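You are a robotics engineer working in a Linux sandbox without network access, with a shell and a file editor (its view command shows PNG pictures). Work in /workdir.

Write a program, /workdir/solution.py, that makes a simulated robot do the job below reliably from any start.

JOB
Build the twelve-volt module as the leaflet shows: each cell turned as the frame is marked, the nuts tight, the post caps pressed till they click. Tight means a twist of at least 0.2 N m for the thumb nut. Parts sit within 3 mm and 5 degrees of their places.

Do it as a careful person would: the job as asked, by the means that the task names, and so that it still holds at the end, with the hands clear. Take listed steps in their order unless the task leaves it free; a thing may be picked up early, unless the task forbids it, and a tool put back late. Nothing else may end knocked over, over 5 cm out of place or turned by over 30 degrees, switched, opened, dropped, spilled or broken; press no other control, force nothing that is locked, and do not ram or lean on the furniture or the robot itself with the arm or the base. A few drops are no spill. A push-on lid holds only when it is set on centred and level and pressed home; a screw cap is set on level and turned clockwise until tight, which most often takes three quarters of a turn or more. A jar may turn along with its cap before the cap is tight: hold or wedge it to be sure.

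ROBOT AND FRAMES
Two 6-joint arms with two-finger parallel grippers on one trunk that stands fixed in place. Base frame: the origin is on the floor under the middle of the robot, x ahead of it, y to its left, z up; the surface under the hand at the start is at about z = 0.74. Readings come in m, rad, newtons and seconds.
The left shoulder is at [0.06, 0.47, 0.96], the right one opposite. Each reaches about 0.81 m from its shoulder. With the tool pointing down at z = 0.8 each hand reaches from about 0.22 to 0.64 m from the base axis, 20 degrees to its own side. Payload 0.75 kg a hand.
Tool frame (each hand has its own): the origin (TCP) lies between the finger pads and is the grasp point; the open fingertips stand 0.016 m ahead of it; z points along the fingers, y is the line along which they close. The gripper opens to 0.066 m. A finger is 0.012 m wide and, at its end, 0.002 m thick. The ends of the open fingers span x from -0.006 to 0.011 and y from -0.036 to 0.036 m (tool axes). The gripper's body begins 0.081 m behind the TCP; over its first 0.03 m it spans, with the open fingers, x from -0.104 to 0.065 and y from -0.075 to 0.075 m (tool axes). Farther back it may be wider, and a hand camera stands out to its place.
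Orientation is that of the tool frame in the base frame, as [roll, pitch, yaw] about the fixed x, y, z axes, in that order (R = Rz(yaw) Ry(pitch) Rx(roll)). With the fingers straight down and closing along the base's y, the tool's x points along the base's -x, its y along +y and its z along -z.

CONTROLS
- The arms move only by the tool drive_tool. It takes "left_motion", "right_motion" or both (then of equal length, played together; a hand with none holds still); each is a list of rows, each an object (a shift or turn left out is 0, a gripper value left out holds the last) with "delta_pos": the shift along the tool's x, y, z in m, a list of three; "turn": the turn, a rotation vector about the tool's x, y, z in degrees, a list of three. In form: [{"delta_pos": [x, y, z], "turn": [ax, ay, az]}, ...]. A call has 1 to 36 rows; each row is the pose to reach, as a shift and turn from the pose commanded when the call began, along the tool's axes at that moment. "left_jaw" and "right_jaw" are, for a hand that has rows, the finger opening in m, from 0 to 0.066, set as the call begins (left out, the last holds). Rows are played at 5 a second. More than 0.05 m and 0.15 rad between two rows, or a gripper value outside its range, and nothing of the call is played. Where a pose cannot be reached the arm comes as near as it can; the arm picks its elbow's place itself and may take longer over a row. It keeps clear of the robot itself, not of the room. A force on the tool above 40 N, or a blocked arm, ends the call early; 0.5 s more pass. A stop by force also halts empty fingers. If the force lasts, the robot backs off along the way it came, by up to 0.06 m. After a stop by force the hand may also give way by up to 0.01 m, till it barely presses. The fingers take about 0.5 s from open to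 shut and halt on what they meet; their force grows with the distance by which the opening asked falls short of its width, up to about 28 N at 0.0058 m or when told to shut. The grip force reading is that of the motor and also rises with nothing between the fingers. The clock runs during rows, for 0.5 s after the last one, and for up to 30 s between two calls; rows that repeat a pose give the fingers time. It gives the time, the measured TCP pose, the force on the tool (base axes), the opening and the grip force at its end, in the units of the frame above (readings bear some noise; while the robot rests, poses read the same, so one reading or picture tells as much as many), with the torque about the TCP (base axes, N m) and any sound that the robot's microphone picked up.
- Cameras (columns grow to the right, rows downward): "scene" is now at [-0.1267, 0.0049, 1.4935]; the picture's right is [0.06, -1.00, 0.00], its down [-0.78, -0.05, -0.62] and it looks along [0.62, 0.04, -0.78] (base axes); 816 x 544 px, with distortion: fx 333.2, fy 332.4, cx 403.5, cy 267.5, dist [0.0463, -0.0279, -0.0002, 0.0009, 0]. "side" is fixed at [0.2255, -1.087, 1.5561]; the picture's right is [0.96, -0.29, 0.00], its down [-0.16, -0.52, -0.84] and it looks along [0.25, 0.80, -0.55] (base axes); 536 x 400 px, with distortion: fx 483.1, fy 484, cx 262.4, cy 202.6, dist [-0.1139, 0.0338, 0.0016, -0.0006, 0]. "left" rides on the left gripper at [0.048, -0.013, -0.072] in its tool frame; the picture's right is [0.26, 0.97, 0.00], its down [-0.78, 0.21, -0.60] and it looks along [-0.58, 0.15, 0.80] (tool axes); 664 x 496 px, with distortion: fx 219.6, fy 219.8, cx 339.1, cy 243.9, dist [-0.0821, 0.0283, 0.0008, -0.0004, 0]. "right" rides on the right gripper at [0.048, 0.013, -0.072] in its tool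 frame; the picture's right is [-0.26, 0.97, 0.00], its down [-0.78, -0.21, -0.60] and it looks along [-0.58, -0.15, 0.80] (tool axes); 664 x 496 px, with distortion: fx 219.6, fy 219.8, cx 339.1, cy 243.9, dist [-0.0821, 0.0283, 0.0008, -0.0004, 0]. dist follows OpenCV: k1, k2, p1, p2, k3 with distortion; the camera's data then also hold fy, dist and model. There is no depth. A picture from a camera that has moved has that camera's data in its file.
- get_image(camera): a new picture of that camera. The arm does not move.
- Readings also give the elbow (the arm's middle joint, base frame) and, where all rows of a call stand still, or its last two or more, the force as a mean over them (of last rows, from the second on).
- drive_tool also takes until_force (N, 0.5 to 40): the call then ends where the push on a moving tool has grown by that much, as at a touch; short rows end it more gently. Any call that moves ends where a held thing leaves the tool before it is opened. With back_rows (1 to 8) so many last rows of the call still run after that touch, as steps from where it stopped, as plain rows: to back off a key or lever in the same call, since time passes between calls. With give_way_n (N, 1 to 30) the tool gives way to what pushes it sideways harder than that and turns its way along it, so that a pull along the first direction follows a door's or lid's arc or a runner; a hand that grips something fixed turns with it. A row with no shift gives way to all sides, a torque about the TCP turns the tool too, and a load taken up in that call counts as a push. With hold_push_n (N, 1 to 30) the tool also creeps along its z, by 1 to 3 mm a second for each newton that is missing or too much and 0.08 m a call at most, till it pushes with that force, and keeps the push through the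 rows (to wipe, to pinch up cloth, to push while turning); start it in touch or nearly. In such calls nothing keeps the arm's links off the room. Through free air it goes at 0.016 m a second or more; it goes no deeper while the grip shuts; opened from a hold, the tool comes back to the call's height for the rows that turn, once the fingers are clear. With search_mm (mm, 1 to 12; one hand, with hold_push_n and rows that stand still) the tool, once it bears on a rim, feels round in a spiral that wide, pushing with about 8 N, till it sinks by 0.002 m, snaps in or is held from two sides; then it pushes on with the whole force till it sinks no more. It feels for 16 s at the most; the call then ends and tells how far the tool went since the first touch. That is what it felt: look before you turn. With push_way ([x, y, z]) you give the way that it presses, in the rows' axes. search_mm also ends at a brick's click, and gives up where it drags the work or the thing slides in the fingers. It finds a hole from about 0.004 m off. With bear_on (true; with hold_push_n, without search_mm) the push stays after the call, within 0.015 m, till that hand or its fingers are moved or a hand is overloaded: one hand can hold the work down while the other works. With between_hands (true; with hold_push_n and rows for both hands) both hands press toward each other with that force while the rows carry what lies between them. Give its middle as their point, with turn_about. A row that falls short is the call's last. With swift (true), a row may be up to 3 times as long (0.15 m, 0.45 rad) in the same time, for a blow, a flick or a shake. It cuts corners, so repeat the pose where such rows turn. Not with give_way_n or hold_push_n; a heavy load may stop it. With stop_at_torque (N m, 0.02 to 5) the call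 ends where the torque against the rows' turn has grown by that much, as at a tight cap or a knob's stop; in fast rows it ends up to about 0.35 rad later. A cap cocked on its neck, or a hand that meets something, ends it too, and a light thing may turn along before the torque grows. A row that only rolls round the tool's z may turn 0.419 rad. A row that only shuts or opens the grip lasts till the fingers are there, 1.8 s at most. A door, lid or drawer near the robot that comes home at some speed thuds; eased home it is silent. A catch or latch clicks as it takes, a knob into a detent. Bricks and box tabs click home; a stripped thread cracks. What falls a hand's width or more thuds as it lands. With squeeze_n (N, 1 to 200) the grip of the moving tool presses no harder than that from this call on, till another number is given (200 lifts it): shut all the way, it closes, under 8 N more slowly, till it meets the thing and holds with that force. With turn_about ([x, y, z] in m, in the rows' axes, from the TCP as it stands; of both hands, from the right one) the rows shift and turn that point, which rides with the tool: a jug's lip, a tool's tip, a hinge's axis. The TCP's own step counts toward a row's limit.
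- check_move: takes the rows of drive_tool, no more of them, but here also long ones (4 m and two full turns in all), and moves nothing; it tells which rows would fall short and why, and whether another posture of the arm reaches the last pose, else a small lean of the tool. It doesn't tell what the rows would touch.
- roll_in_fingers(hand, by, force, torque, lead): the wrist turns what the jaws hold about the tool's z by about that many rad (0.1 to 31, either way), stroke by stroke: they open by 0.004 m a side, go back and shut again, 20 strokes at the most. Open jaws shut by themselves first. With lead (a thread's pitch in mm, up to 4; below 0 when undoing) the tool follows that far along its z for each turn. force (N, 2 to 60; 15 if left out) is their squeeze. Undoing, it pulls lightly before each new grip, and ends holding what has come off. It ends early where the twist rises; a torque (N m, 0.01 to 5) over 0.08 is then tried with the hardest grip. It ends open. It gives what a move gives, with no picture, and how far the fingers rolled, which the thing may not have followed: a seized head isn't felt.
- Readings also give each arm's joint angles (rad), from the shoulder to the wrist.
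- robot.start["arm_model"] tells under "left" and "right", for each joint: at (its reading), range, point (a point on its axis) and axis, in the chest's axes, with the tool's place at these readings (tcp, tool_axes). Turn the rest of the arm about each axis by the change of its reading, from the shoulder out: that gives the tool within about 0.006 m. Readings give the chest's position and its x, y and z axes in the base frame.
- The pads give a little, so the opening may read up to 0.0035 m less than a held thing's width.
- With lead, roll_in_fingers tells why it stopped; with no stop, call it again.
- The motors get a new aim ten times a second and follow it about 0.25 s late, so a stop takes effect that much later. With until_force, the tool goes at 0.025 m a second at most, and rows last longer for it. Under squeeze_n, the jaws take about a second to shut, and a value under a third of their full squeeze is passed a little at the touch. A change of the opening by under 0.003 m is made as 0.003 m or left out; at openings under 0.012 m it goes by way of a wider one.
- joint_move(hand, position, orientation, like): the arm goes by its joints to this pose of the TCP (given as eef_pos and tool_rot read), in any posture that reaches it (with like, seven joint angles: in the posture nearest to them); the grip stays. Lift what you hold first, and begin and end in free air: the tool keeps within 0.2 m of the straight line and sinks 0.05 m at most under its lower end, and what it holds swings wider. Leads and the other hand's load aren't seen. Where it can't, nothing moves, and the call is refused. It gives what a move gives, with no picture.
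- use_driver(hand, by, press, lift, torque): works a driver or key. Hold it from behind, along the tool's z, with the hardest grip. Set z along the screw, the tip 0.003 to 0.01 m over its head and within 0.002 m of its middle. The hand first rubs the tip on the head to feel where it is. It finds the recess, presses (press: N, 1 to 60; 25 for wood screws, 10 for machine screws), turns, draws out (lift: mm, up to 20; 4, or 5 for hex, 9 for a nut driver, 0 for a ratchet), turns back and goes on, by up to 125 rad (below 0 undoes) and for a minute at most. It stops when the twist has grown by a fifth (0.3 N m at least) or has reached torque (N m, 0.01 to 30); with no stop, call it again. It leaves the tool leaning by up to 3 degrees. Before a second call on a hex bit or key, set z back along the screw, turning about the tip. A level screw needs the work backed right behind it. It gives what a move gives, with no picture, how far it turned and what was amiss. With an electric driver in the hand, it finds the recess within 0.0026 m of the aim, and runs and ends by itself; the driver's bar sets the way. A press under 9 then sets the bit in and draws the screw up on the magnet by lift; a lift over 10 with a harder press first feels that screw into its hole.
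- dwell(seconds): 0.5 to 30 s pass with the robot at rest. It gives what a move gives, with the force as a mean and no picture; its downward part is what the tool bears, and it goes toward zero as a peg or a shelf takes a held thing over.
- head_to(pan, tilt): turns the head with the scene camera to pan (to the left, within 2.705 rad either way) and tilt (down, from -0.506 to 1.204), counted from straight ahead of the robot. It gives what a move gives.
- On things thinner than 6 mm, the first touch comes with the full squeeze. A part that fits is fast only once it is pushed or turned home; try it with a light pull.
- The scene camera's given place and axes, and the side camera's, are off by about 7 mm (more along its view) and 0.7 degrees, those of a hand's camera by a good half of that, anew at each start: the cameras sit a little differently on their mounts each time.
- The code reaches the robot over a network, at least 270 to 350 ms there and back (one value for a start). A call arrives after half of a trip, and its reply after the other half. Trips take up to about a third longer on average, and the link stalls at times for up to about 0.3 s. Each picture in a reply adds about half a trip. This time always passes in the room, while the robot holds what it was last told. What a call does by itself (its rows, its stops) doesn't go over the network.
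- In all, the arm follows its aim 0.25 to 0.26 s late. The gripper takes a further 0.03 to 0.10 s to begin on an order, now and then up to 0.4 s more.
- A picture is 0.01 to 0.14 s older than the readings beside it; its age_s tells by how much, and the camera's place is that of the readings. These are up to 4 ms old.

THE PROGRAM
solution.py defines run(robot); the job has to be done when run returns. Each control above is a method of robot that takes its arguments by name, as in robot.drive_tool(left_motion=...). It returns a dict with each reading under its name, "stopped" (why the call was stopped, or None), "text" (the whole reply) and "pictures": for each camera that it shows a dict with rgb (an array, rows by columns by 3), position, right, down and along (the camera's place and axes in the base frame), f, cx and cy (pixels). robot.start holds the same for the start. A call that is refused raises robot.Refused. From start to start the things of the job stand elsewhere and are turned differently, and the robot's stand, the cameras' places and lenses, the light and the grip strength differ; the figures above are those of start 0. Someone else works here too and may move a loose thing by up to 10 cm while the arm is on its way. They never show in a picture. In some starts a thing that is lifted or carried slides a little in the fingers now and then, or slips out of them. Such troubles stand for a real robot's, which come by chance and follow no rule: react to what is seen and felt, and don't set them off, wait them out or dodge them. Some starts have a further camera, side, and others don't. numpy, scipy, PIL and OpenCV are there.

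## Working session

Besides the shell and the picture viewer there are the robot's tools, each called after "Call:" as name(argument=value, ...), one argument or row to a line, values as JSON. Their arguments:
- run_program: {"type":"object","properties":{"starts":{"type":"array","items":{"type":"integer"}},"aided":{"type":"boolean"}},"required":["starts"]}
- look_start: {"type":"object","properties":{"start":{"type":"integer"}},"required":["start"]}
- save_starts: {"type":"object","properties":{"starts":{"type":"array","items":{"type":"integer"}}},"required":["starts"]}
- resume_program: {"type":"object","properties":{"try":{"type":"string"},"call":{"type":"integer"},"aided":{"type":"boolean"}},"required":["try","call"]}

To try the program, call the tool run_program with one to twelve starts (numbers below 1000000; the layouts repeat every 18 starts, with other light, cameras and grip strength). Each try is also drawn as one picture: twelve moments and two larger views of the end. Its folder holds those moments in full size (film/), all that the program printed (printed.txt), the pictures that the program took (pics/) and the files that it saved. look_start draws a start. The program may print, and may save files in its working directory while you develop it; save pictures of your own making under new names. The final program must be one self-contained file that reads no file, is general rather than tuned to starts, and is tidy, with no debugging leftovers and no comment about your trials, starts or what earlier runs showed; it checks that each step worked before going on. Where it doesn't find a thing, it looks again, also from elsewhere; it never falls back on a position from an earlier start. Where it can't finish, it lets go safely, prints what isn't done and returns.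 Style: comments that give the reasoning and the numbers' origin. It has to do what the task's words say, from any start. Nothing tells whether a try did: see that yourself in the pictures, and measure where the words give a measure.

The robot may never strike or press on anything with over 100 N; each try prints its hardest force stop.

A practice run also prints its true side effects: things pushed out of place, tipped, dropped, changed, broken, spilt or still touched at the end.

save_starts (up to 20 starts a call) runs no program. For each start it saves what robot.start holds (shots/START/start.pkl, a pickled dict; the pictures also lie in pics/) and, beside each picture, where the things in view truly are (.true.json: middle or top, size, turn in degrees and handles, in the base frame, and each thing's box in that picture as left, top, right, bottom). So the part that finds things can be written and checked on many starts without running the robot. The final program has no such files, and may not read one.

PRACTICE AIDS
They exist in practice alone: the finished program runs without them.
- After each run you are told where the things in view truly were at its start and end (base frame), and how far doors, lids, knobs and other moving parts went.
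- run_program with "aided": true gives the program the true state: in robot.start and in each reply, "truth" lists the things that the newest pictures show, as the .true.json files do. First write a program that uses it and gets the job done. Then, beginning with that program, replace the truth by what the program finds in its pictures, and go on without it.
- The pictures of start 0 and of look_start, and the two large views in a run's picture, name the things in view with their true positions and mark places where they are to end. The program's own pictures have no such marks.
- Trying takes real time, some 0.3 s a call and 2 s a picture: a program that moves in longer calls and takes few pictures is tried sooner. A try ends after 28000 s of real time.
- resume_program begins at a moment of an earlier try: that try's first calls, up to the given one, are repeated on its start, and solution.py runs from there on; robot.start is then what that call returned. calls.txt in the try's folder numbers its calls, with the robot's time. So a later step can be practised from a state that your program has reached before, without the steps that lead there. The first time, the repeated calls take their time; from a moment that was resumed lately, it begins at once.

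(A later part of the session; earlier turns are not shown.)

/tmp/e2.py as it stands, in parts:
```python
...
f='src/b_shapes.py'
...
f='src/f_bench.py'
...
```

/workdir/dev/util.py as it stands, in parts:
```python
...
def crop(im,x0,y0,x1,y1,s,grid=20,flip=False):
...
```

Call:
run_program(
  starts=[18,32,33,35,36,38,39,41,42,44,45,47],
  aided=false,
)

```text
start 18: the program ran to its end; ended at 1854 s after 915 calls; force stops 0; side effects: none; picture: runs/039_start18/film.png
truly, at the start (base frame, m): module frame middle [0.538, 0.013, 0.762], turned -97.0 degrees; red-post cell middle [0.657, 0.208, 0.793], turned -78.0 degrees; two-stud cell middle [0.573, 0.277, 0.79], turned 82.0 degrees; two-stud cell middle [0.585, 0.367, 0.79], turned -96.0 degrees; black-post cell middle [0.719, 0.408, 0.793], turned -74.0 degrees; sleeved copper link middle [0.649, -0.275, 0.747], turned -112.0 degrees; sleeved copper link middle [0.625, -0.39, 0.747], turned -76.0 degrees; sleeved copper link middle [0.438, -0.364, 0.747], turned -71.0 degrees; thumb nut middle [0.522, -0.168, 0.753], turned -89.0 degrees; thumb nut middle [0.522, -0.218, 0.753], turned -89.0 degrees; thumb nut middle [0.523, -0.268, 0.753], turned -89.0 degrees; thumb nut middle [0.574, -0.168, 0.753], turned -89.0 degrees; thumb nut middle [0.574, -0.218, 0.753], turned -89.0 degrees; thumb nut middle [0.575, -0.268, 0.753], turned -89.0 degrees; red post cap middle [0.403, 0.116, 0.753], turned -88.0 degrees; black post cap middle [0.39, 0.047, 0.753], turned -106.0 degrees
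truly, at the end (base frame, m): module frame middle [0.396, 0.171, 0.762], turned -98.0 degrees; red-post cell middle [0.412, 0.238, 0.802], turned -98.0 degrees; two-stud cell middle [0.4, 0.147, 0.799], turned -98.0 degrees; two-stud cell middle [0.406, 0.192, 0.799], turned 82.0 degrees; black-post cell middle [0.394, 0.102, 0.802], turned 82.0 degrees; sleeved copper link middle [0.371, 0.174, 0.842], turned -99.0 degrees; sleeved copper link middle [0.428, 0.119, 0.842], turned 81.0 degrees; sleeved copper link middle [0.44, 0.21, 0.842], turned 82.0 degrees; thumb nut middle [0.444, 0.234, 0.846], turned -110.0 degrees; thumb nut middle [0.374, 0.197, 0.846], turned -129.0 degrees; thumb nut middle [0.431, 0.142, 0.846], turned -124.0 degrees; thumb nut middle [0.437, 0.188, 0.846], turned -164.0 degrees; thumb nut middle [0.368, 0.152, 0.846], turned -107.0 degrees; thumb nut middle [0.426, 0.098, 0.846], turned -107.0 degrees; red post cap middle [0.38, 0.242, 0.848], turned -141.0 degrees; black post cap middle [0.363, 0.106, 0.848], turned -160.0 degrees
The module is built.

start 32: the program ran to its end; ended at 1852 s after 911 calls; force stops 0; side effects: none; picture: runs/039_start32/film.png
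truly, at the start (base frame, m): module frame middle [0.536, 0.015, 0.762], turned -89.0 degrees; red-post cell middle [0.62, 0.178, 0.793], turned -80.0 degrees; two-stud cell middle [0.587, 0.274, 0.79], turned 90.0 degrees; two-stud cell middle [0.613, 0.349, 0.79], turned -111.0 degrees; black-post cell middle [0.651, 0.478, 0.793], turned -108.0 degrees; sleeved copper link middle [0.768, -0.364, 0.747], turned -69.0 degrees; sleeved copper link middle [0.666, -0.321, 0.747], turned -88.0 degrees; sleeved copper link middle [0.634, -0.407, 0.747], turned -77.0 degrees; thumb nut middle [0.507, -0.171, 0.753], turned -80.0 degrees; thumb nut middle [0.516, -0.22, 0.753], turned -80.0 degrees; thumb nut middle [0.525, -0.269, 0.753], turned -80.0 degrees; thumb nut middle [0.559, -0.162, 0.753], turned -80.0 degrees; thumb nut middle [0.567, -0.211, 0.753], turned -80.0 degrees; thumb nut middle [0.576, -0.26, 0.753], turned -80.0 degrees; red post cap middle [0.431, 0.085, 0.753], turned -80.0 degrees; black post cap middle [0.401, -0.015, 0.753], turned -102.0 degrees
truly, at the end (base frame, m): module frame middle [0.405, 0.158, 0.762], turned -90.0 degrees; red-post cell middle [0.412, 0.227, 0.802], turned -90.0 degrees; two-stud cell middle [0.412, 0.18, 0.799], turned 90.0 degrees; two-stud cell middle [0.412, 0.135, 0.799], turned -91.0 degrees; black-post cell middle [0.413, 0.089, 0.802], turned 90.0 degrees; sleeved copper link middle [0.445, 0.111, 0.842], turned 89.0 degrees; sleeved copper link middle [0.444, 0.203, 0.842], turned -92.0 degrees; sleeved copper link middle [0.381, 0.157, 0.842], turned -90.0 degrees; thumb nut middle [0.444, 0.227, 0.846], turned -151.0 degrees; thumb nut middle [0.38, 0.18, 0.846], turned 150.0 degrees; thumb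 nut middle [0.444, 0.134, 0.846], turned -162.0 degrees; thumb nut middle [0.444, 0.18, 0.846], turned -152.0 degrees; thumb nut middle [0.38, 0.135, 0.846], turned -150.0 degrees; thumb nut middle [0.445, 0.089, 0.846], turned -136.0 degrees; red post cap middle [0.38, 0.227, 0.848], turned -139.0 degrees; black post cap middle [0.381, 0.089, 0.848], turned -132.0 degrees
The module is built.

start 33: the program ran to its end; ended at 1885 s after 918 calls; force stops 0; side effects: none; picture: runs/039_start33/film.png
truly, at the start (base frame, m): module frame middle [0.583, 0.038, 0.762], turned -81.0 degrees; red-post cell middle [0.602, 0.214, 0.793], turned -96.0 degrees; two-stud cell middle [0.596, 0.274, 0.79], turned 85.0 degrees; two-stud cell middle [0.601, 0.384, 0.79], turned -90.0 degrees; black-post cell middle [0.556, 0.496, 0.793], turned -111.0 degrees; sleeved copper link middle [0.729, -0.325, 0.747], turned -119.0 degrees; sleeved copper link middle [0.663, -0.382, 0.747], turned -111.0 degrees; sleeved copper link middle [0.545, -0.378, 0.747], turned -88.0 degrees; thumb nut middle [0.524, -0.159, 0.753], turned -110.0 degrees; thumb nut middle [0.507, -0.206, 0.753], turned -110.0 degrees; thumb nut middle [0.49, -0.253, 0.753], turned -110.0 degrees; thumb nut middle [0.573, -0.177, 0.753], turned -110.0 degrees; thumb nut middle [0.556, -0.224, 0.753], turned -110.0 degrees; thumb nut middle [0.538, -0.271, 0.753], turned -110.0 degrees; red post cap middle [0.443, 0.114, 0.753], turned -64.0 degrees; black post cap middle [0.412, 0.0, 0.753], turned -82.0 degrees
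truly, at the end (base frame, m): module frame middle [0.388, 0.177, 0.762], turned -80.0 degrees; red-post cell middle [0.382, 0.246, 0.802], turned -80.0 degrees; two-stud cell middle [0.399, 0.156, 0.799], turned -81.0 degrees; two-stud cell middle [0.39, 0.201, 0.799], turned 100.0 degrees; black-post cell middle [0.407, 0.111, 0.802], turned 100.0 degrees; sleeved copper link middle [0.417, 0.228, 0.842], turned -81.0 degrees; sleeved copper link middle [0.364, 0.173, 0.842], turned -81.0 degrees; sleeved copper link middle [0.435, 0.138, 0.842], turned 99.0 degrees; thumb nut middle [0.414, 0.251, 0.846], turned -119.0 degrees; thumb nut middle [0.422, 0.207, 0.846], turned -112.0 degrees; thumb nut middle [0.367, 0.151, 0.846], turned -135.0 degrees; thumb nut middle [0.359, 0.196, 0.846], turned -176.0 degrees; thumb nut middle [0.43, 0.161, 0.846], turned -117.0 degrees; thumb nut middle [0.439, 0.117, 0.846], turned -115.0 degrees; red post cap middle [0.351, 0.241, 0.848], turned -88.0 degrees; black post cap middle [0.376, 0.106, 0.848], turned -105.0 degrees
The module is built.

start 35: the program ran to its end; ended at 1851 s after 934 calls; force stops 0; side effects: none; picture: runs/039_start35/film.png
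truly, at the start (base frame, m): module frame middle [0.557, -0.001, 0.762], turned -88.0 degrees; red-post cell middle [0.66, 0.16, 0.793], turned -80.0 degrees; two-stud cell middle [0.485, 0.199, 0.79], turned 97.0 degrees; two-stud cell middle [0.532, 0.305, 0.79], turned -81.0 degrees; black-post cell middle [0.658, 0.309, 0.793], turned -93.0 degrees; sleeved copper link middle [0.765, -0.404, 0.747], turned -76.0 degrees; sleeved copper link middle [0.471, -0.462, 0.747], turned -129.0 degrees; sleeved copper link middle [0.576, -0.423, 0.747], turned -65.0 degrees; thumb nut middle [0.541, -0.222, 0.753], turned -80.0 degrees; thumb nut middle [0.55, -0.271, 0.753], turned -80.0 degrees; thumb nut middle [0.559, -0.32, 0.753], turned -80.0 degrees; thumb nut middle [0.593, -0.213, 0.753], turned -80.0 degrees; thumb nut middle [0.601, -0.262, 0.753], turned -80.0 degrees; thumb nut middle [0.61, -0.311, 0.753], turned -80.0 degrees; red post cap middle [0.374, 0.006, 0.753], turned -94.0 degrees; black post cap middle [0.465, -0.161, 0.753], turned -80.0 degrees
truly, at the end (base frame, m): module frame middle [0.371, 0.167, 0.762], turned -92.0 degrees; red-post cell middle [0.38, 0.236, 0.802], turned -92.0 degrees; two-stud cell middle [0.378, 0.19, 0.799], turned 88.0 degrees; two-stud cell middle [0.377, 0.144, 0.799], turned -92.0 degrees; black-post cell middle [0.376, 0.098, 0.802], turned 88.0 degrees; sleeved copper link middle [0.409, 0.12, 0.842], turned 86.0 degrees; sleeved copper link middle [0.41, 0.212, 0.842], turned 87.0 degrees; sleeved copper link middle [0.346, 0.168, 0.842], turned -94.0 degrees; thumb nut middle [0.412, 0.235, 0.846], turned -21.0 degrees; thumb nut middle [0.346, 0.191, 0.846], turned -162.0 degrees; thumb nut middle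 [0.409, 0.143, 0.846], turned -130.0 degrees; thumb nut middle [0.41, 0.189, 0.846], turned -157.0 degrees; thumb nut middle [0.345, 0.145, 0.846], turned -153.0 degrees; thumb nut middle [0.408, 0.097, 0.846], turned -120.0 degrees; red post cap middle [0.348, 0.237, 0.848], turned -126.0 degrees; black post cap middle [0.344, 0.099, 0.848], turned -93.0 degrees
The module is built.

start 36: the program ran to its end; ended at 1768 s after 861 calls; force stops 0; side effects: none; picture: runs/039_start36/film.png
truly, at the start (base frame, m): module frame middle [0.538, 0.013, 0.762], turned -97.0 degrees; red-post cell middle [0.657, 0.208, 0.793], turned -78.0 degrees; two-stud cell middle [0.573, 0.277, 0.79], turned 82.0 degrees; two-stud cell middle [0.585, 0.367, 0.79], turned -96.0 degrees; black-post cell middle [0.719, 0.408, 0.793], turned -74.0 degrees; sleeved copper link middle [0.649, -0.275, 0.747], turned -112.0 degrees; sleeved copper link middle [0.625, -0.39, 0.747], turned -76.0 degrees; sleeved copper link middle [0.438, -0.364, 0.747], turned -71.0 degrees; thumb nut middle [0.522, -0.168, 0.753], turned -89.0 degrees; thumb nut middle [0.522, -0.218, 0.753], turned -89.0 degrees; thumb nut middle [0.523, -0.268, 0.753], turned -89.0 degrees; thumb nut middle [0.574, -0.168, 0.753], turned -89.0 degrees; thumb nut middle [0.574, -0.218, 0.753], turned -89.0 degrees; thumb nut middle [0.575, -0.268, 0.753], turned -89.0 degrees; red post cap middle [0.403, 0.116, 0.753], turned -88.0 degrees; black post cap middle [0.39, 0.047, 0.753], turned -106.0 degrees
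truly, at the end (base frame, m): module frame middle [0.393, 0.174, 0.762], turned -96.0 degrees; red-post cell middle [0.408, 0.242, 0.802], turned -96.0 degrees; two-stud cell middle [0.398, 0.15, 0.799], turned -96.0 degrees; two-stud cell middle [0.403, 0.196, 0.799], turned 83.0 degrees; black-post cell middle [0.392, 0.104, 0.802], turned 83.0 degrees; sleeved copper link middle [0.369, 0.177, 0.842], turned -97.0 degrees; sleeved copper link middle [0.427, 0.124, 0.842], turned 85.0 degrees; sleeved copper link middle [0.437, 0.217, 0.842], turned 83.0 degrees; thumb nut middle [0.439, 0.239, 0.846], turned -112.0 degrees; thumb nut middle [0.371, 0.2, 0.846], turned -128.0 degrees; thumb nut middle [0.43, 0.147, 0.846], turned -106.0 degrees; thumb nut middle [0.435, 0.192, 0.846], turned -112.0 degrees; thumb nut middle [0.367, 0.154, 0.846], turned -127.0 degrees; thumb nut middle [0.424, 0.101, 0.846], turned -105.0 degrees; red post cap middle [0.376, 0.246, 0.848], turned -126.0 degrees; black post cap middle [0.36, 0.108, 0.848], turned -159.0 degrees
The module is built.

start 38: the program ran to its end; ended at 1888 s after 923 calls; force stops 0; side effects: none; picture: runs/039_start38/film.png
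truly, at the start (base frame, m): module frame middle [0.564, -0.086, 0.762], turned -100.0 degrees; red-post cell middle [0.638, 0.117, 0.793], turned -77.0 degrees; two-stud cell middle [0.487, 0.13, 0.79], turned 54.0 degrees; two-stud cell middle [0.53, 0.215, 0.79], turned -83.0 degrees; black-post cell middle [0.735, 0.224, 0.793], turned -92.0 degrees; sleeved copper link middle [0.73, -0.357, 0.747], turned -67.0 degrees; sleeved copper link middle [0.456, -0.373, 0.747], turned -88.0 degrees; sleeved copper link middle [0.624, -0.498, 0.747], turned -72.0 degrees; thumb nut middle [0.534, -0.271, 0.753], turned -87.0 degrees; thumb nut middle [0.537, -0.321, 0.753], turned -87.0 degrees; thumb nut middle [0.539, -0.371, 0.753], turned -87.0 degrees; thumb nut middle [0.586, -0.268, 0.753], turned -87.0 degrees; thumb nut middle [0.589, -0.318, 0.753], turned -87.0 degrees; thumb nut middle [0.591, -0.368, 0.753], turned -87.0 degrees; red post cap middle [0.404, -0.054, 0.753], turned -64.0 degrees; black post cap middle [0.388, -0.145, 0.753], turned -83.0 degrees
truly, at the end (base frame, m): module frame middle [0.406, 0.177, 0.762], turned -104.0 degrees; red-post cell middle [0.43, 0.242, 0.802], turned -104.0 degrees; two-stud cell middle [0.408, 0.153, 0.799], turned -104.0 degrees; two-stud cell middle [0.418, 0.198, 0.799], turned 76.0 degrees; black-post cell middle [0.396, 0.108, 0.802], turned 76.0 degrees; sleeved copper link middle [0.382, 0.182, 0.842], turned 75.0 degrees; sleeved copper link middle [0.455, 0.212, 0.842], turned -105.0 degrees; sleeved copper link middle [0.434, 0.122, 0.842], turned 75.0 degrees; thumb nut middle [0.461, 0.235, 0.846], turned -96.0 degrees; thumb nut middle [0.387, 0.206, 0.846], turned -120.0 degrees; thumb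 nut middle [0.439, 0.146, 0.846], turned -99.0 degrees; thumb nut middle [0.449, 0.19, 0.846], turned -97.0 degrees; thumb nut middle [0.377, 0.161, 0.846], turned -96.0 degrees; thumb nut middle [0.427, 0.1, 0.846], turned -95.0 degrees; red post cap middle [0.399, 0.25, 0.848], turned 15.0 degrees; black post cap middle [0.365, 0.116, 0.848], turned -18.0 degrees
The module is built.

start 39: the program ran to its end; ended at 1835 s after 892 calls; force stops 0; side effects: none; picture: runs/039_start39/film.png
truly, at the start (base frame, m): module frame middle [0.519, 0.04, 0.762], turned -90.0 degrees; red-post cell middle [0.684, 0.122, 0.793], turned -81.0 degrees; two-stud cell middle [0.52, 0.276, 0.79], turned 72.0 degrees; two-stud cell middle [0.643, 0.348, 0.79], turned -127.0 degrees; black-post cell middle [0.623, 0.479, 0.793], turned -68.0 degrees; sleeved copper link middle [0.713, -0.28, 0.747], turned -68.0 degrees; sleeved copper link middle [0.641, -0.26, 0.747], turned -85.0 degrees; sleeved copper link middle [0.613, -0.363, 0.747], turned -76.0 degrees; thumb nut middle [0.462, -0.17, 0.753], turned -71.0 degrees; thumb nut middle [0.478, -0.218, 0.753], turned -71.0 degrees; thumb nut middle [0.494, -0.265, 0.753], turned -71.0 degrees; thumb nut middle [0.511, -0.154, 0.753], turned -71.0 degrees; thumb nut middle [0.527, -0.201, 0.753], turned -71.0 degrees; thumb nut middle [0.543, -0.248, 0.753], turned -71.0 degrees; red post cap middle [0.402, 0.094, 0.753], turned -92.0 degrees; black post cap middle [0.417, 0.004, 0.753], turned -88.0 degrees
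truly, at the end (base frame, m): module frame middle [0.383, 0.166, 0.762], turned -91.0 degrees; red-post cell middle [0.39, 0.234, 0.802], turned -91.0 degrees; two-stud cell middle [0.39, 0.189, 0.799], turned 89.0 degrees; two-stud cell middle [0.389, 0.142, 0.799], turned -91.0 degrees; black-post cell middle [0.389, 0.097, 0.802], turned 89.0 degrees; sleeved copper link middle [0.358, 0.165, 0.842], turned 88.0 degrees; sleeved copper link middle [0.423, 0.21, 0.842], turned -92.0 degrees; sleeved copper link middle [0.422, 0.118, 0.842], turned -92.0 degrees; thumb nut middle [0.422, 0.233, 0.846], turned -132.0 degrees; thumb nut middle [0.358, 0.189, 0.846], turned -159.0 degrees; thumb nut middle [0.421, 0.142, 0.846], turned -127.0 degrees; thumb nut middle [0.422, 0.188, 0.846], turned -134.0 degrees; thumb nut middle [0.357, 0.143, 0.846], turned -128.0 degrees; thumb nut middle [0.421, 0.096, 0.846], turned -128.0 degrees; red post cap middle [0.358, 0.234, 0.848], turned -123.0 degrees; black post cap middle [0.357, 0.097, 0.848], turned -80.0 degrees
The module is built.

start 41: the program ran to its end; ended at 1677 s after 851 calls; force stops 0; side effects: none; picture: runs/039_start41/film.png
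truly, at the start (base frame, m): module frame middle [0.554, 0.14, 0.762], turned -105.0 degrees; red-post cell middle [0.54, 0.314, 0.793], turned -85.0 degrees; two-stud cell middle [0.587, 0.389, 0.79], turned 108.0 degrees; two-stud cell middle [0.646, 0.472, 0.79], turned -88.0 degrees; black-post cell middle [0.485, 0.485, 0.793], turned -93.0 degrees; sleeved copper link middle [0.627, -0.154, 0.747], turned -72.0 degrees; sleeved copper link middle [0.636, -0.255, 0.747], turned -93.0 degrees; sleeved copper link middle [0.396, -0.178, 0.747], turned -52.0 degrees; thumb nut middle [0.495, -0.048, 0.753], turned -87.0 degrees; thumb nut middle [0.497, -0.098, 0.753], turned -87.0 degrees; thumb nut middle [0.5, -0.148, 0.753], turned -87.0 degrees; thumb nut middle [0.547, -0.046, 0.753], turned -87.0 degrees; thumb nut middle [0.549, -0.096, 0.753], turned -87.0 degrees; thumb nut middle [0.552, -0.146, 0.753], turned -87.0 degrees; red post cap middle [0.425, 0.022, 0.753], turned -78.0 degrees; black post cap middle [0.395, 0.158, 0.753], turned -64.0 degrees
truly, at the end (base frame, m): module frame middle [0.42, 0.169, 0.762], turned -104.0 degrees; red-post cell middle [0.443, 0.235, 0.802], turned -104.0 degrees; two-stud cell middle [0.432, 0.189, 0.799], turned 76.0 degrees; two-stud cell middle [0.422, 0.144, 0.799], turned -104.0 degrees; black-post cell middle [0.411, 0.101, 0.802], turned 76.0 degrees; sleeved copper link middle [0.396, 0.174, 0.842], turned 75.0 degrees; sleeved copper link middle [0.447, 0.114, 0.842], turned -108.0 degrees; sleeved copper link middle [0.469, 0.205, 0.842], turned -106.0 degrees; thumb nut middle [0.474, 0.227, 0.846], turned -5.0 degrees; thumb nut middle [0.401, 0.197, 0.846], turned -51.0 degrees; thumb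 nut middle [0.453, 0.137, 0.846], turned 178.0 degrees; thumb nut middle [0.463, 0.182, 0.846], turned -17.0 degrees; thumb nut middle [0.391, 0.152, 0.846], turned -148.0 degrees; thumb nut middle [0.442, 0.093, 0.846], turned -141.0 degrees; red post cap middle [0.412, 0.242, 0.848], turned -146.0 degrees; black post cap middle [0.38, 0.108, 0.848], turned -117.0 degrees
The module is built.

start 42: the program ran to its end; ended at 1845 s after 880 calls; force stops 0; side effects: none; picture: runs/039_start42/film.png
truly, at the start (base frame, m): module frame middle [0.541, -0.035, 0.762], turned -81.0 degrees; red-post cell middle [0.62, 0.14, 0.793], turned -74.0 degrees; two-stud cell middle [0.494, 0.24, 0.79], turned 112.0 degrees; two-stud cell middle [0.641, 0.274, 0.79], turned -81.0 degrees; black-post cell middle [0.59, 0.338, 0.793], turned -86.0 degrees; sleeved copper link middle [0.69, -0.328, 0.747], turned -121.0 degrees; sleeved copper link middle [0.436, -0.393, 0.747], turned -84.0 degrees; sleeved copper link middle [0.536, -0.433, 0.747], turned -109.0 degrees; thumb nut middle [0.517, -0.22, 0.753], turned -96.0 degrees; thumb nut middle [0.512, -0.27, 0.753], turned -96.0 degrees; thumb nut middle [0.507, -0.32, 0.753], turned -96.0 degrees; thumb nut middle [0.568, -0.226, 0.753], turned -96.0 degrees; thumb nut middle [0.563, -0.275, 0.753], turned -96.0 degrees; thumb nut middle [0.558, -0.325, 0.753], turned -96.0 degrees; red post cap middle [0.371, 0.072, 0.753], turned -74.0 degrees; black post cap middle [0.331, 0.02, 0.753], turned -52.0 degrees
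truly, at the end (base frame, m): module frame middle [0.341, 0.173, 0.762], turned -84.0 degrees; red-post cell middle [0.34, 0.241, 0.802], turned -84.0 degrees; two-stud cell middle [0.345, 0.196, 0.799], turned 96.0 degrees; two-stud cell middle [0.35, 0.151, 0.799], turned -85.0 degrees; black-post cell middle [0.354, 0.105, 0.802], turned 95.0 degrees; sleeved copper link middle [0.316, 0.17, 0.842], turned -86.0 degrees; sleeved copper link middle [0.375, 0.222, 0.842], turned 94.0 degrees; sleeved copper link middle [0.385, 0.13, 0.842], turned 94.0 degrees; thumb nut middle [0.372, 0.245, 0.846], turned -132.0 degrees; thumb nut middle [0.313, 0.193, 0.846], turned 170.0 degrees; thumb nut middle [0.382, 0.154, 0.846], turned -120.0 degrees; thumb nut middle [0.377, 0.2, 0.846], turned -157.0 degrees; thumb nut middle [0.319, 0.148, 0.846], turned -128.0 degrees; thumb nut middle [0.386, 0.108, 0.846], turned -175.0 degrees; red post cap middle [0.308, 0.238, 0.848], turned -114.0 degrees; black post cap middle [0.322, 0.102, 0.848], turned -81.0 degrees
The module is built.

start 44: the program ran to its end; ended at 1903 s after 919 calls; force stops 0; side effects: none; picture: runs/039_start44/film.png
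truly, at the start (base frame, m): module frame middle [0.524, -0.118, 0.762], turned -93.0 degrees; red-post cell middle [0.469, 0.097, 0.793], turned -114.0 degrees; two-stud cell middle [0.651, 0.152, 0.79], turned 83.0 degrees; two-stud cell middle [0.605, 0.234, 0.79], turned -81.0 degrees; black-post cell middle [0.475, 0.209, 0.793], turned -124.0 degrees; sleeved copper link middle [0.673, -0.538, 0.747], turned -99.0 degrees; sleeved copper link middle [0.616, -0.495, 0.747], turned -71.0 degrees; sleeved copper link middle [0.474, -0.548, 0.747], turned -86.0 degrees; thumb nut middle [0.433, -0.323, 0.753], turned -87.0 degrees; thumb nut middle [0.435, -0.373, 0.753], turned -87.0 degrees; thumb nut middle [0.438, -0.423, 0.753], turned -87.0 degrees; thumb nut middle [0.484, -0.321, 0.753], turned -87.0 degrees; thumb nut middle [0.487, -0.37, 0.753], turned -87.0 degrees; thumb nut middle [0.49, -0.42, 0.753], turned -87.0 degrees; red post cap middle [0.34, -0.078, 0.753], turned -83.0 degrees; black post cap middle [0.381, -0.04, 0.753], turned -101.0 degrees
truly, at the end (base frame, m): module frame middle [0.382, 0.163, 0.762], turned -96.0 degrees; red-post cell middle [0.395, 0.231, 0.802], turned -96.0 degrees; two-stud cell middle [0.386, 0.139, 0.799], turned -96.0 degrees; two-stud cell middle [0.391, 0.185, 0.799], turned 84.0 degrees; black-post cell middle [0.383, 0.094, 0.802], turned 84.0 degrees; sleeved copper link middle [0.417, 0.112, 0.842], turned -97.0 degrees; sleeved copper link middle [0.357, 0.164, 0.842], turned -97.0 degrees; sleeved copper link middle [0.425, 0.204, 0.842], turned -99.0 degrees; thumb nut middle [0.427, 0.227, 0.846], turned -138.0 degrees; thumb nut middle [0.359, 0.189, 0.846], turned -137.0 degrees; thumb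 nut middle [0.418, 0.136, 0.846], turned -120.0 degrees; thumb nut middle [0.422, 0.182, 0.846], turned -142.0 degrees; thumb nut middle [0.355, 0.143, 0.846], turned -136.0 degrees; thumb nut middle [0.415, 0.091, 0.846], turned -113.0 degrees; red post cap middle [0.363, 0.234, 0.848], turned -54.0 degrees; black post cap middle [0.351, 0.097, 0.848], turned -92.0 degrees
The module is built.

start 45: the program ran to its end; ended at 1888 s after 944 calls; force stops 0; side effects: none; picture: runs/039_start45/film.png
truly, at the start (base frame, m): module frame middle [0.596, -0.032, 0.762], turned -85.0 degrees; red-post cell middle [0.613, 0.153, 0.793], turned -122.0 degrees; two-stud cell middle [0.578, 0.249, 0.79], turned 99.0 degrees; two-stud cell middle [0.547, 0.324, 0.79], turned -73.0 degrees; black-post cell middle [0.697, 0.411, 0.793], turned -63.0 degrees; sleeved copper link middle [0.737, -0.429, 0.747], turned -108.0 degrees; sleeved copper link middle [0.683, -0.363, 0.747], turned -73.0 degrees; sleeved copper link middle [0.63, -0.417, 0.747], turned -102.0 degrees; thumb nut middle [0.475, -0.232, 0.753], turned -86.0 degrees; thumb nut middle [0.478, -0.282, 0.753], turned -86.0 degrees; thumb nut middle [0.481, -0.332, 0.753], turned -86.0 degrees; thumb nut middle [0.527, -0.229, 0.753], turned -86.0 degrees; thumb nut middle [0.53, -0.279, 0.753], turned -86.0 degrees; thumb nut middle [0.533, -0.329, 0.753], turned -86.0 degrees; red post cap middle [0.472, -0.063, 0.753], turned -61.0 degrees; black post cap middle [0.448, 0.034, 0.753], turned -64.0 degrees
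truly, at the end (base frame, m): module frame middle [0.388, 0.17, 0.762], turned -89.0 degrees; red-post cell middle [0.393, 0.239, 0.802], turned -89.0 degrees; two-stud cell middle [0.395, 0.147, 0.799], turned -90.0 degrees; two-stud cell middle [0.394, 0.193, 0.799], turned 91.0 degrees; black-post cell middle [0.397, 0.102, 0.802], turned 91.0 degrees; sleeved copper link middle [0.428, 0.124, 0.842], turned 89.0 degrees; sleeved copper link middle [0.363, 0.168, 0.842], turned 89.0 degrees; sleeved copper link middle [0.427, 0.216, 0.842], turned 91.0 degrees; thumb nut middle [0.425, 0.239, 0.846], turned -138.0 degrees; thumb nut middle [0.362, 0.193, 0.846], turned -93.0 degrees; thumb nut middle [0.427, 0.147, 0.846], turned -89.0 degrees; thumb nut middle [0.426, 0.194, 0.846], turned -80.0 degrees; thumb nut middle [0.363, 0.147, 0.846], turned -61.0 degrees; thumb nut middle [0.429, 0.102, 0.846], turned -84.0 degrees; red post cap middle [0.361, 0.238, 0.848], turned 6.0 degrees; black post cap middle [0.365, 0.101, 0.848], turned -91.0 degrees
The module is built.

start 47: the program ran to its end; ended at 1994 s after 967 calls; force stops 0; side effects: none; picture: runs/039_start47/film.png
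truly, at the start (base frame, m): module frame middle [0.568, -0.08, 0.762], turned -103.0 degrees; red-post cell middle [0.672, 0.111, 0.793], turned -110.0 degrees; two-stud cell middle [0.507, 0.165, 0.79], turned 100.0 degrees; two-stud cell middle [0.653, 0.27, 0.79], turned -69.0 degrees; black-post cell middle [0.513, 0.269, 0.793], turned -86.0 degrees; sleeved copper link middle [0.638, -0.496, 0.747], turned -85.0 degrees; sleeved copper link middle [0.461, -0.372, 0.747], turned -76.0 degrees; sleeved copper link middle [0.458, -0.503, 0.747], turned -106.0 degrees; thumb nut middle [0.58, -0.278, 0.753], turned -93.0 degrees; thumb nut middle [0.577, -0.328, 0.753], turned -93.0 degrees; thumb nut middle [0.573, -0.378, 0.753], turned -93.0 degrees; thumb nut middle [0.631, -0.281, 0.753], turned -93.0 degrees; thumb nut middle [0.628, -0.331, 0.753], turned -93.0 degrees; thumb nut middle [0.625, -0.381, 0.753], turned -93.0 degrees; red post cap middle [0.375, -0.078, 0.753], turned -106.0 degrees; black post cap middle [0.384, -0.019, 0.753], turned -120.0 degrees
truly, at the end (base frame, m): module frame middle [0.394, 0.188, 0.762], turned -106.0 degrees; red-post cell middle [0.419, 0.252, 0.802], turned -106.0 degrees; two-stud cell middle [0.407, 0.208, 0.799], turned 74.0 degrees; two-stud cell middle [0.394, 0.164, 0.799], turned -107.0 degrees; black-post cell middle [0.383, 0.12, 0.802], turned 74.0 degrees; sleeved copper link middle [0.419, 0.132, 0.842], turned 73.0 degrees; sleeved copper link middle [0.444, 0.22, 0.842], turned -108.0 degrees; sleeved copper link middle [0.371, 0.195, 0.842], turned -107.0 degrees; thumb nut middle [0.45, 0.243, 0.846], turned -158.0 degrees; thumb nut middle [0.377, 0.217, 0.846], turned -125.0 degrees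; thumb nut middle [0.425, 0.155, 0.846], turned -94.0 degrees; thumb nut middle [0.438, 0.199, 0.846], turned -59.0 degrees; thumb nut middle [0.364, 0.173, 0.846], turned -77.0 degrees; thumb nut middle [0.414, 0.111, 0.846], turned -45.0 degrees; red post cap middle [0.389, 0.261, 0.848], turned -109.0 degrees; black post cap middle [0.352, 0.129, 0.848], turned -137.0 degrees
The module is built.
```

```bash
cd /workdir; ls runs | tail -14; ls runs/039_start18 | head -20; ls runs/039_start18/film; head -c 1500 runs/039_start18/calls.txt; echo; cat runs/039_start18/printed.txt; md5sum solution.py; cp solution.py dev/solution_run039.py
```

```text
038_start55
038_start58
039_start18
039_start32
039_start33
039_start35
039_start36
039_start38
039_start39
039_start41
039_start42
039_start44
039_start45
039_start47
calls.txt
film
film.png
pics
printed.txt
solution.py
00_0s.png
01_47s.png
02_90s.png
03_162s.png
04_257s.png
05_415s.png
06_672s.png
07_831s.png
08_1024s.png
09_1261s.png
10_1556s.png
11_1854s.png
1 2.4 s joint_move
2 4.7 s joint_move
3 6.3 s head_to
4 6.7 s get_image
5 13.7 s joint_move
6 14.1 s get_image
7 15.7 s drive_tool
8 16.0 s get_image
9 17.7 s drive_tool
10 18.2 s get_image
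11 20.6 s drive_tool
12 20.9 s get_image
13 24.4 s drive_tool
14 24.9 s get_image
15 29.2 s drive_tool
16 29.6 s get_image
17 34.5 s drive_tool
18 36.5 s joint_move
19 36.9 s get_image
20 38.6 s drive_tool
21 39.0 s get_image
22 40.7 s drive_tool
23 41.0 s get_image
24 43.5 s drive_tool
25 43.9 s get_image
26 47.5 s drive_tool
27 48.0 s get_image
28 52.5 s drive_tool
29 52.9 s get_image
30 58.2 s drive_tool
31 59.8 s drive_tool
32 61.8 s joint_move
33 63.5 s drive_tool
34 65.5 s joint_move
35 65.9 s get_image
36 66.5 s get_image
37 77.3 s drive_tool
38 77.7 s get_image
39 79.3 s drive_tool
40 79.8 s get_image
41 81.5 s drive_tool
42 82.9 s drive_tool
43 89.5 s drive_tool
44 89.8 s get_image
45 91.6 s drive_tool
46 93.0 s drive_tool
47 95.0 s drive_tool
48 99.8 s drive_tool
49 100.2 s get_image
50 102.1 s drive_tool
51 102.5 s get_image
52 104.2 s drive_tool
53 105.7 s drive_tool
54 110.7 s drive_tool
55 111.1 s get_image
56 112.8 s drive_tool
57 114.3 s drive_tool
58 115.9 s drive_tool
59 124.6 s drive_tool
60 125.0 s get_image
61 127.0 s drive_tool
62 127.4 s get_image
63 129.1 s drive_tool
64 130.6 s drive_tool
65 138.8 s drive_tool
66 140.1 s drive_tool
67 141.1 s drive_tool
68 142.7 s drive_tool
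69 144.4 s drive_tool
70 147.8 s drive_tool
71 148.2 s get_image
72 150.2 s drive_tool
73 1
The module is built.
bce8c163234d92ef8d971f843e751899  solution.py
```

View /workdir/runs/039_start18/film.png

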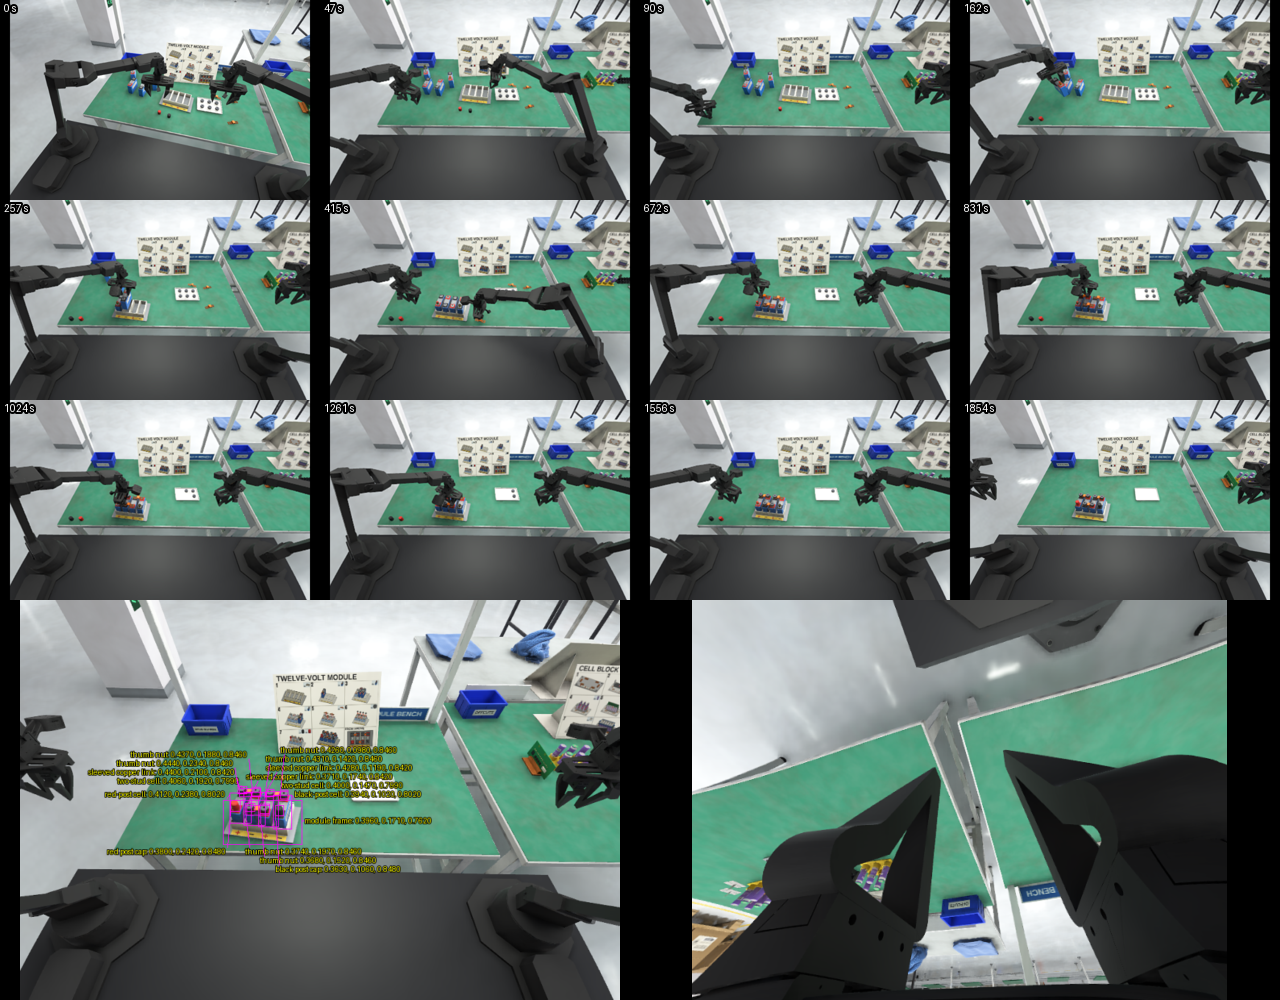

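```bash
cd /workdir; cat > dev/m039.py <<'E'
import numpy as np
# true end poses as reported: frame, 4 cells (red, two-stud x2, black), 3 links, 6 nuts, red cap, black cap
D={
18:"396 171 762 -98;412 238 802 -98;400 147 799 -98;406 192 799 82;394 102 802 82;371 174 842 -99;428 119 842 81;440 210 842 82;444 234 846;374 197 846;431 142 846;437 188 846;368 152 846;426 98 846;380 242 848;363 106 848",
32:"405 158 762 -90;412 227 802 -90;412 180 799 90;412 135 799 -91;413 89 802 90;445 111 842 89;444 203 842 -92;381 157 842 -90;444 227 846;380 180 846;444 134 846;444 180 846;380 135 846;445 89 846;380 227 848;381 89 848",
33:"388 177 762 -80;382 246 802 -80;399 156 799 -81;390 201 799 100;407 111 802 100;417 228 842 -81;364 173 842 -81;435 138 842 99;414 251 846;422 207 846;367 151 846;359 196 846;430 161 846;439 117 846;351 241 848;376 106 848",
35:"371 167 762 -92;380 236 802 -92;378 190 799 88;377 144 799 -92;376 98 802 88;409 120 842 86;410 212 842 87;346 168 842 -94;412 235 846;346 191 846;409 143 846;410 189 846;345 145 846;408 97 846;348 237 848;344 99 848",
36:"393 174 762 -96;408 242 802 -96;398 150 799 -96;403 196 799 83;392 104 802 83;369 177 842 -97;427 124 842 85;437 217 842 83;439 239 846;371 200 846;430 147 846;435 192 846;367 154 846;424 101 846;376 246 848;360 108 848",
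38:"406 177 762 -104;430 242 802 -104;408 153 799 -104;418 198 799 76;396 108 802 76;382 182 842 75;455 212 842 -105;434 122 842 75;461 235 846;387 206 846;439 146 846;449 190 846;377 161 846;427 100 846;399 250 848;365 116 848",
39:"383 166 762 -91;390 234 802 -91;390 189 799 89;389 142 799 -91;389 97 802 89;358 165 842 88;423 210 842 -92;422 118 842 -92;422 233 846;358 189 846;421 142 846;422 188 846;357 143 846;421 96 846;358 234 848;357 97 848",
41:"420 169 762 -104;443 235 802 -104;432 189 799 76;422 144 799 -104;411 101 802 76;396 174 842 75;447 114 842 -108;469 205 842 -106;474 227 846;401 197 846;453 137 846;463 182 846;391 152 846;442 93 846;412 242 848;380 108 848",
42:"341 173 762 -84;340 241 802 -84;345 196 799 96;350 151 799 -85;354 105 802 95;316 170 842 -86;375 222 842 94;385 130 842 94;372 245 846;313 193 846;382 154 846;377 200 846;319 148 846;386 108 846;308 238 848;322 102 848",
44:"382 163 762 -96;395 231 802 -96;386 139 799 -96;391 185 799 84;383 94 802 84;417 112 842 -97;357 164 842 -97;425 204 842 -99;427 227 846;359 189 846;418 136 846;422 182 846;355 143 846;415 91 846;363 234 848;351 97 848",
45:"388 170 762 -89;393 239 802 -89;395 147 799 -90;394 193 799 91;397 102 802 91;428 124 842 89;363 168 842 89;427 216 842 91;425 239 846;362 193 846;427 147 846;426 194 846;363 147 846;429 102 846;361 238 848;365 101 848",
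47:"394 188 762 -106;419 252 802 -106;407 208 799 74;394 164 799 -107;383 120 802 74;419 132 842 73;444 220 842 -108;371 195 842 -107;450 243 846;377 217 846;425 155 846;438 199 846;364 173 846;414 111 846;389 261 848;352 129 848"}
SX=7.45;N,F=SX-32,SX+32
seats={'red':[(SX,69,0)],'two':[(SX,23,180),(SX,-23,0)],'black':[(SX,-69,180)],'link':[(F,46,0),(N,0,0),(F,-46,0)],
 'nut':[(x,y+s,None) for x,y in((F,46),(N,0),(F,-46)) for s in(23,-23)],'rcap':[(N,69,None)],'bcap':[(N,-69,None)]}
kinds=['red','two','two','black']+['link']*3+['nut']*6+['rcap','bcap']
for s,t in D.items():
    r=[list(map(float,x.split())) for x in t.split(';')]; f=r[0]; a=np.radians(f[3]+90); R=np.array([[np.cos(a),-np.sin(a)],[np.sin(a),np.cos(a)]])
    used=set(); worst=(0,''); wa=0
    for k,p in zip(kinds,r[1:]):
        q=R.T@(np.array(p[:2])-f[:2]); i=int(np.argmin([np.hypot(*(q-z[:2])) for z in seats[k]])); used.add((k,i)); z=seats[k][i]
        worst=max(worst,(round(float(np.hypot(*(q-z[:2]))),1),k))
        if z[2] is not None:
            per=180 if k=='link' else 360; wa=max(wa,abs((p[3]-f[3]-z[2]+per/2)%per-per/2))
    print(s,'seats filled',len(used),'worst mm',worst,'worst deg',wa,'z',sorted({p[2] for p in r[1:]}))
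E
python3 dev/m039.py
for d in runs/039_*; do echo "$d scene pics: $(ls $d/pics | grep 'scene.*png' | sed 's/_scene.*//' | tr '\n' ' ')"; done; ls runs/039_start18/pics | head -8; cut -d' ' -f4- runs/039_start*/calls.txt | sort | uniq -c
```

```text
18 seats filled 15 worst mm (1.8, 'link') worst deg 1.0 z [799.0, 802.0, 842.0, 846.0, 848.0]
32 seats filled 15 worst mm (1.1, 'two') worst deg 2.0 z [799.0, 802.0, 842.0, 846.0, 848.0]
33 seats filled 15 worst mm (2.2, 'link') worst deg 1.0 z [799.0, 802.0, 842.0, 846.0, 848.0]
35 seats filled 15 worst mm (2.1, 'link') worst deg 2.0 z [799.0, 802.0, 842.0, 846.0, 848.0]
36 seats filled 15 worst mm (1.4, 'link') worst deg 1.0 z [799.0, 802.0, 842.0, 846.0, 848.0]
38 seats filled 15 worst mm (1.2, 'link') worst deg 1.0 z [799.0, 802.0, 842.0, 846.0, 848.0]
39 seats filled 15 worst mm (2.2, 'rcap') worst deg 1.0 z [799.0, 802.0, 842.0, 846.0, 848.0]
41 seats filled 15 worst mm (1.3, 'red') worst deg 4.0 z [799.0, 802.0, 842.0, 846.0, 848.0]
42 seats filled 15 worst mm (1.8, 'red') worst deg 2.0 z [799.0, 802.0, 842.0, 846.0, 848.0]
44 seats filled 15 worst mm (1.8, 'rcap') worst deg 3.0 z [799.0, 802.0, 842.0, 846.0, 848.0]
45 seats filled 15 worst mm (1.6, 'link') worst deg 2.0 z [799.0, 802.0, 842.0, 846.0, 848.0]
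47 seats filled 15 worst mm (1.5, 'link') worst deg 2.0 z [799.0, 802.0, 842.0, 846.0, 848.0]
runs/039_start18 scene pics: 000 005 045 046 
runs/039_start32 scene pics: 000 006 045 046 
runs/039_start33 scene pics: 000 005 047 048 297 
runs/039_start35 scene pics: 000 005 045 046 
runs/039_start36 scene pics: 000 005 045 046 
runs/039_start38 scene pics: 000 005 047 048 
runs/039_start39 scene pics: 000 005 044 045 092 
runs/039_start41 scene pics: 000 005 045 046 
runs/039_start42 scene pics: 000 005 044 045 
runs/039_start44 scene pics: 000 006 048 049 
runs/039_start45 scene pics: 000 006 049 050 264 312 
runs/039_start47 scene pics: 000 005 046 047 362 
000_left.json
000_left.png
000_right.json
000_right.png
000_scene.json
000_scene.png
000_side.json
000_side.png
   8627 drive_tool
   2009 get_image
     12 head_to
    267 joint_move
```

```bash
cd /workdir; cat > dev/around.py <<'E'
import sys,glob,os
from PIL import Image,ImageDraw
def sheet(run,n,before=7,after=4,out='/tmp/a.png'):
    fs=sorted(f for f in glob.glob(f'/workdir/runs/{run}/pics/*.png') if n-before<=int(os.path.basename(f)[:3])<=n+after)
    W,H=400,299; cols=4; im=Image.new('RGB',(cols*W,H*((len(fs)+cols-1)//cols)))
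    for i,f in enumerate(fs):
        p=Image.open(f).convert('RGB')
        if 'scene' in f: p=p.crop((170,110,610,380))
        p=p.resize((W,H),Image.LANCZOS); d=ImageDraw.Draw(p); d.rectangle((0,0,90,12),fill='black'); d.text((2,0),os.path.basename(f)[:-4],fill='yellow'); im.paste(p,(i%cols*W,i//cols*H))
    im.save(out)
sheet(sys.argv[1],int(sys.argv[2]),int(sys.argv[3]),int(sys.argv[4]),sys.argv[5])
E
ls runs/039_start33/pics | grep png | wc -l; grep -c get_image runs/039_start33/calls.txt; ls runs/039_start33/pics | grep png | sed -n 60,75p | tr '\n' ' '; cat runs/039_start33/pics/297_scene.json | head -c 600
```

```text
172
168
224_left.png 227_left.png 232_left.png 234_left.png 238_left.png 242_left.png 245_right.png 247_right.png 250_right.png 252_right.png 256_right.png 263_left.png 265_left.png 270_left.png 272_left.png 275_left.png {"position": [-0.1245, -0.0, 1.4962], "right": [0.0, -1.0, 0.0], "down": [-0.7638, 0.0, -0.6455], "along": [0.6455, 0.0, -0.7638], "f": 427.9, "cx": 403.5, "cy": 267.5, "fy": 426.9, "dist": [0.0463, -0.0279, -0.0002, 0.0009, 0], "model": "radial", "age_s": 0.036}
```

```bash
cd /workdir; cat > dev/around.py <<'E'
import sys,glob,os
from PIL import Image,ImageDraw
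def sheet(run,n,before,after,out):
    fs=sorted(glob.glob(f'/workdir/runs/{run}/pics/*.png'),key=lambda f:int(os.path.basename(f).split('_')[0]))
    k=[i for i,f in enumerate(fs) if int(os.path.basename(f).split('_')[0])==n][0]; fs=fs[k-before:k+after+1]
    W,H=400,299; cols=4; im=Image.new('RGB',(cols*W,H*((len(fs)+cols-1)//cols)))
    for i,f in enumerate(fs):
        p=Image.open(f).convert('RGB')
        if 'scene' in f: p=p.crop((170,110,610,410))
        p=p.resize((W,H),Image.LANCZOS); d=ImageDraw.Draw(p); d.rectangle((0,0,90,12),fill='black'); d.text((2,0),os.path.basename(f)[:-4],fill='yellow'); im.paste(p,(i%cols*W,i//cols*H))
    im.save(out)
sheet(sys.argv[1],int(sys.argv[2]),int(sys.argv[3]),int(sys.argv[4]),sys.argv[5])
E
python3 dev/around.py 039_start33 297 5 2 /tmp/a33.png; python3 dev/around.py 039_start39 92 5 2 /tmp/a39.png; python3 dev/around.py 039_start45 264 5 2 /tmp/a45a.png; python3 dev/around.py 039_start45 312 5 2 /tmp/a45b.png; python3 dev/around.py 039_start47 362 5 2 /tmp/a47.png
```

```text
(no output)
```

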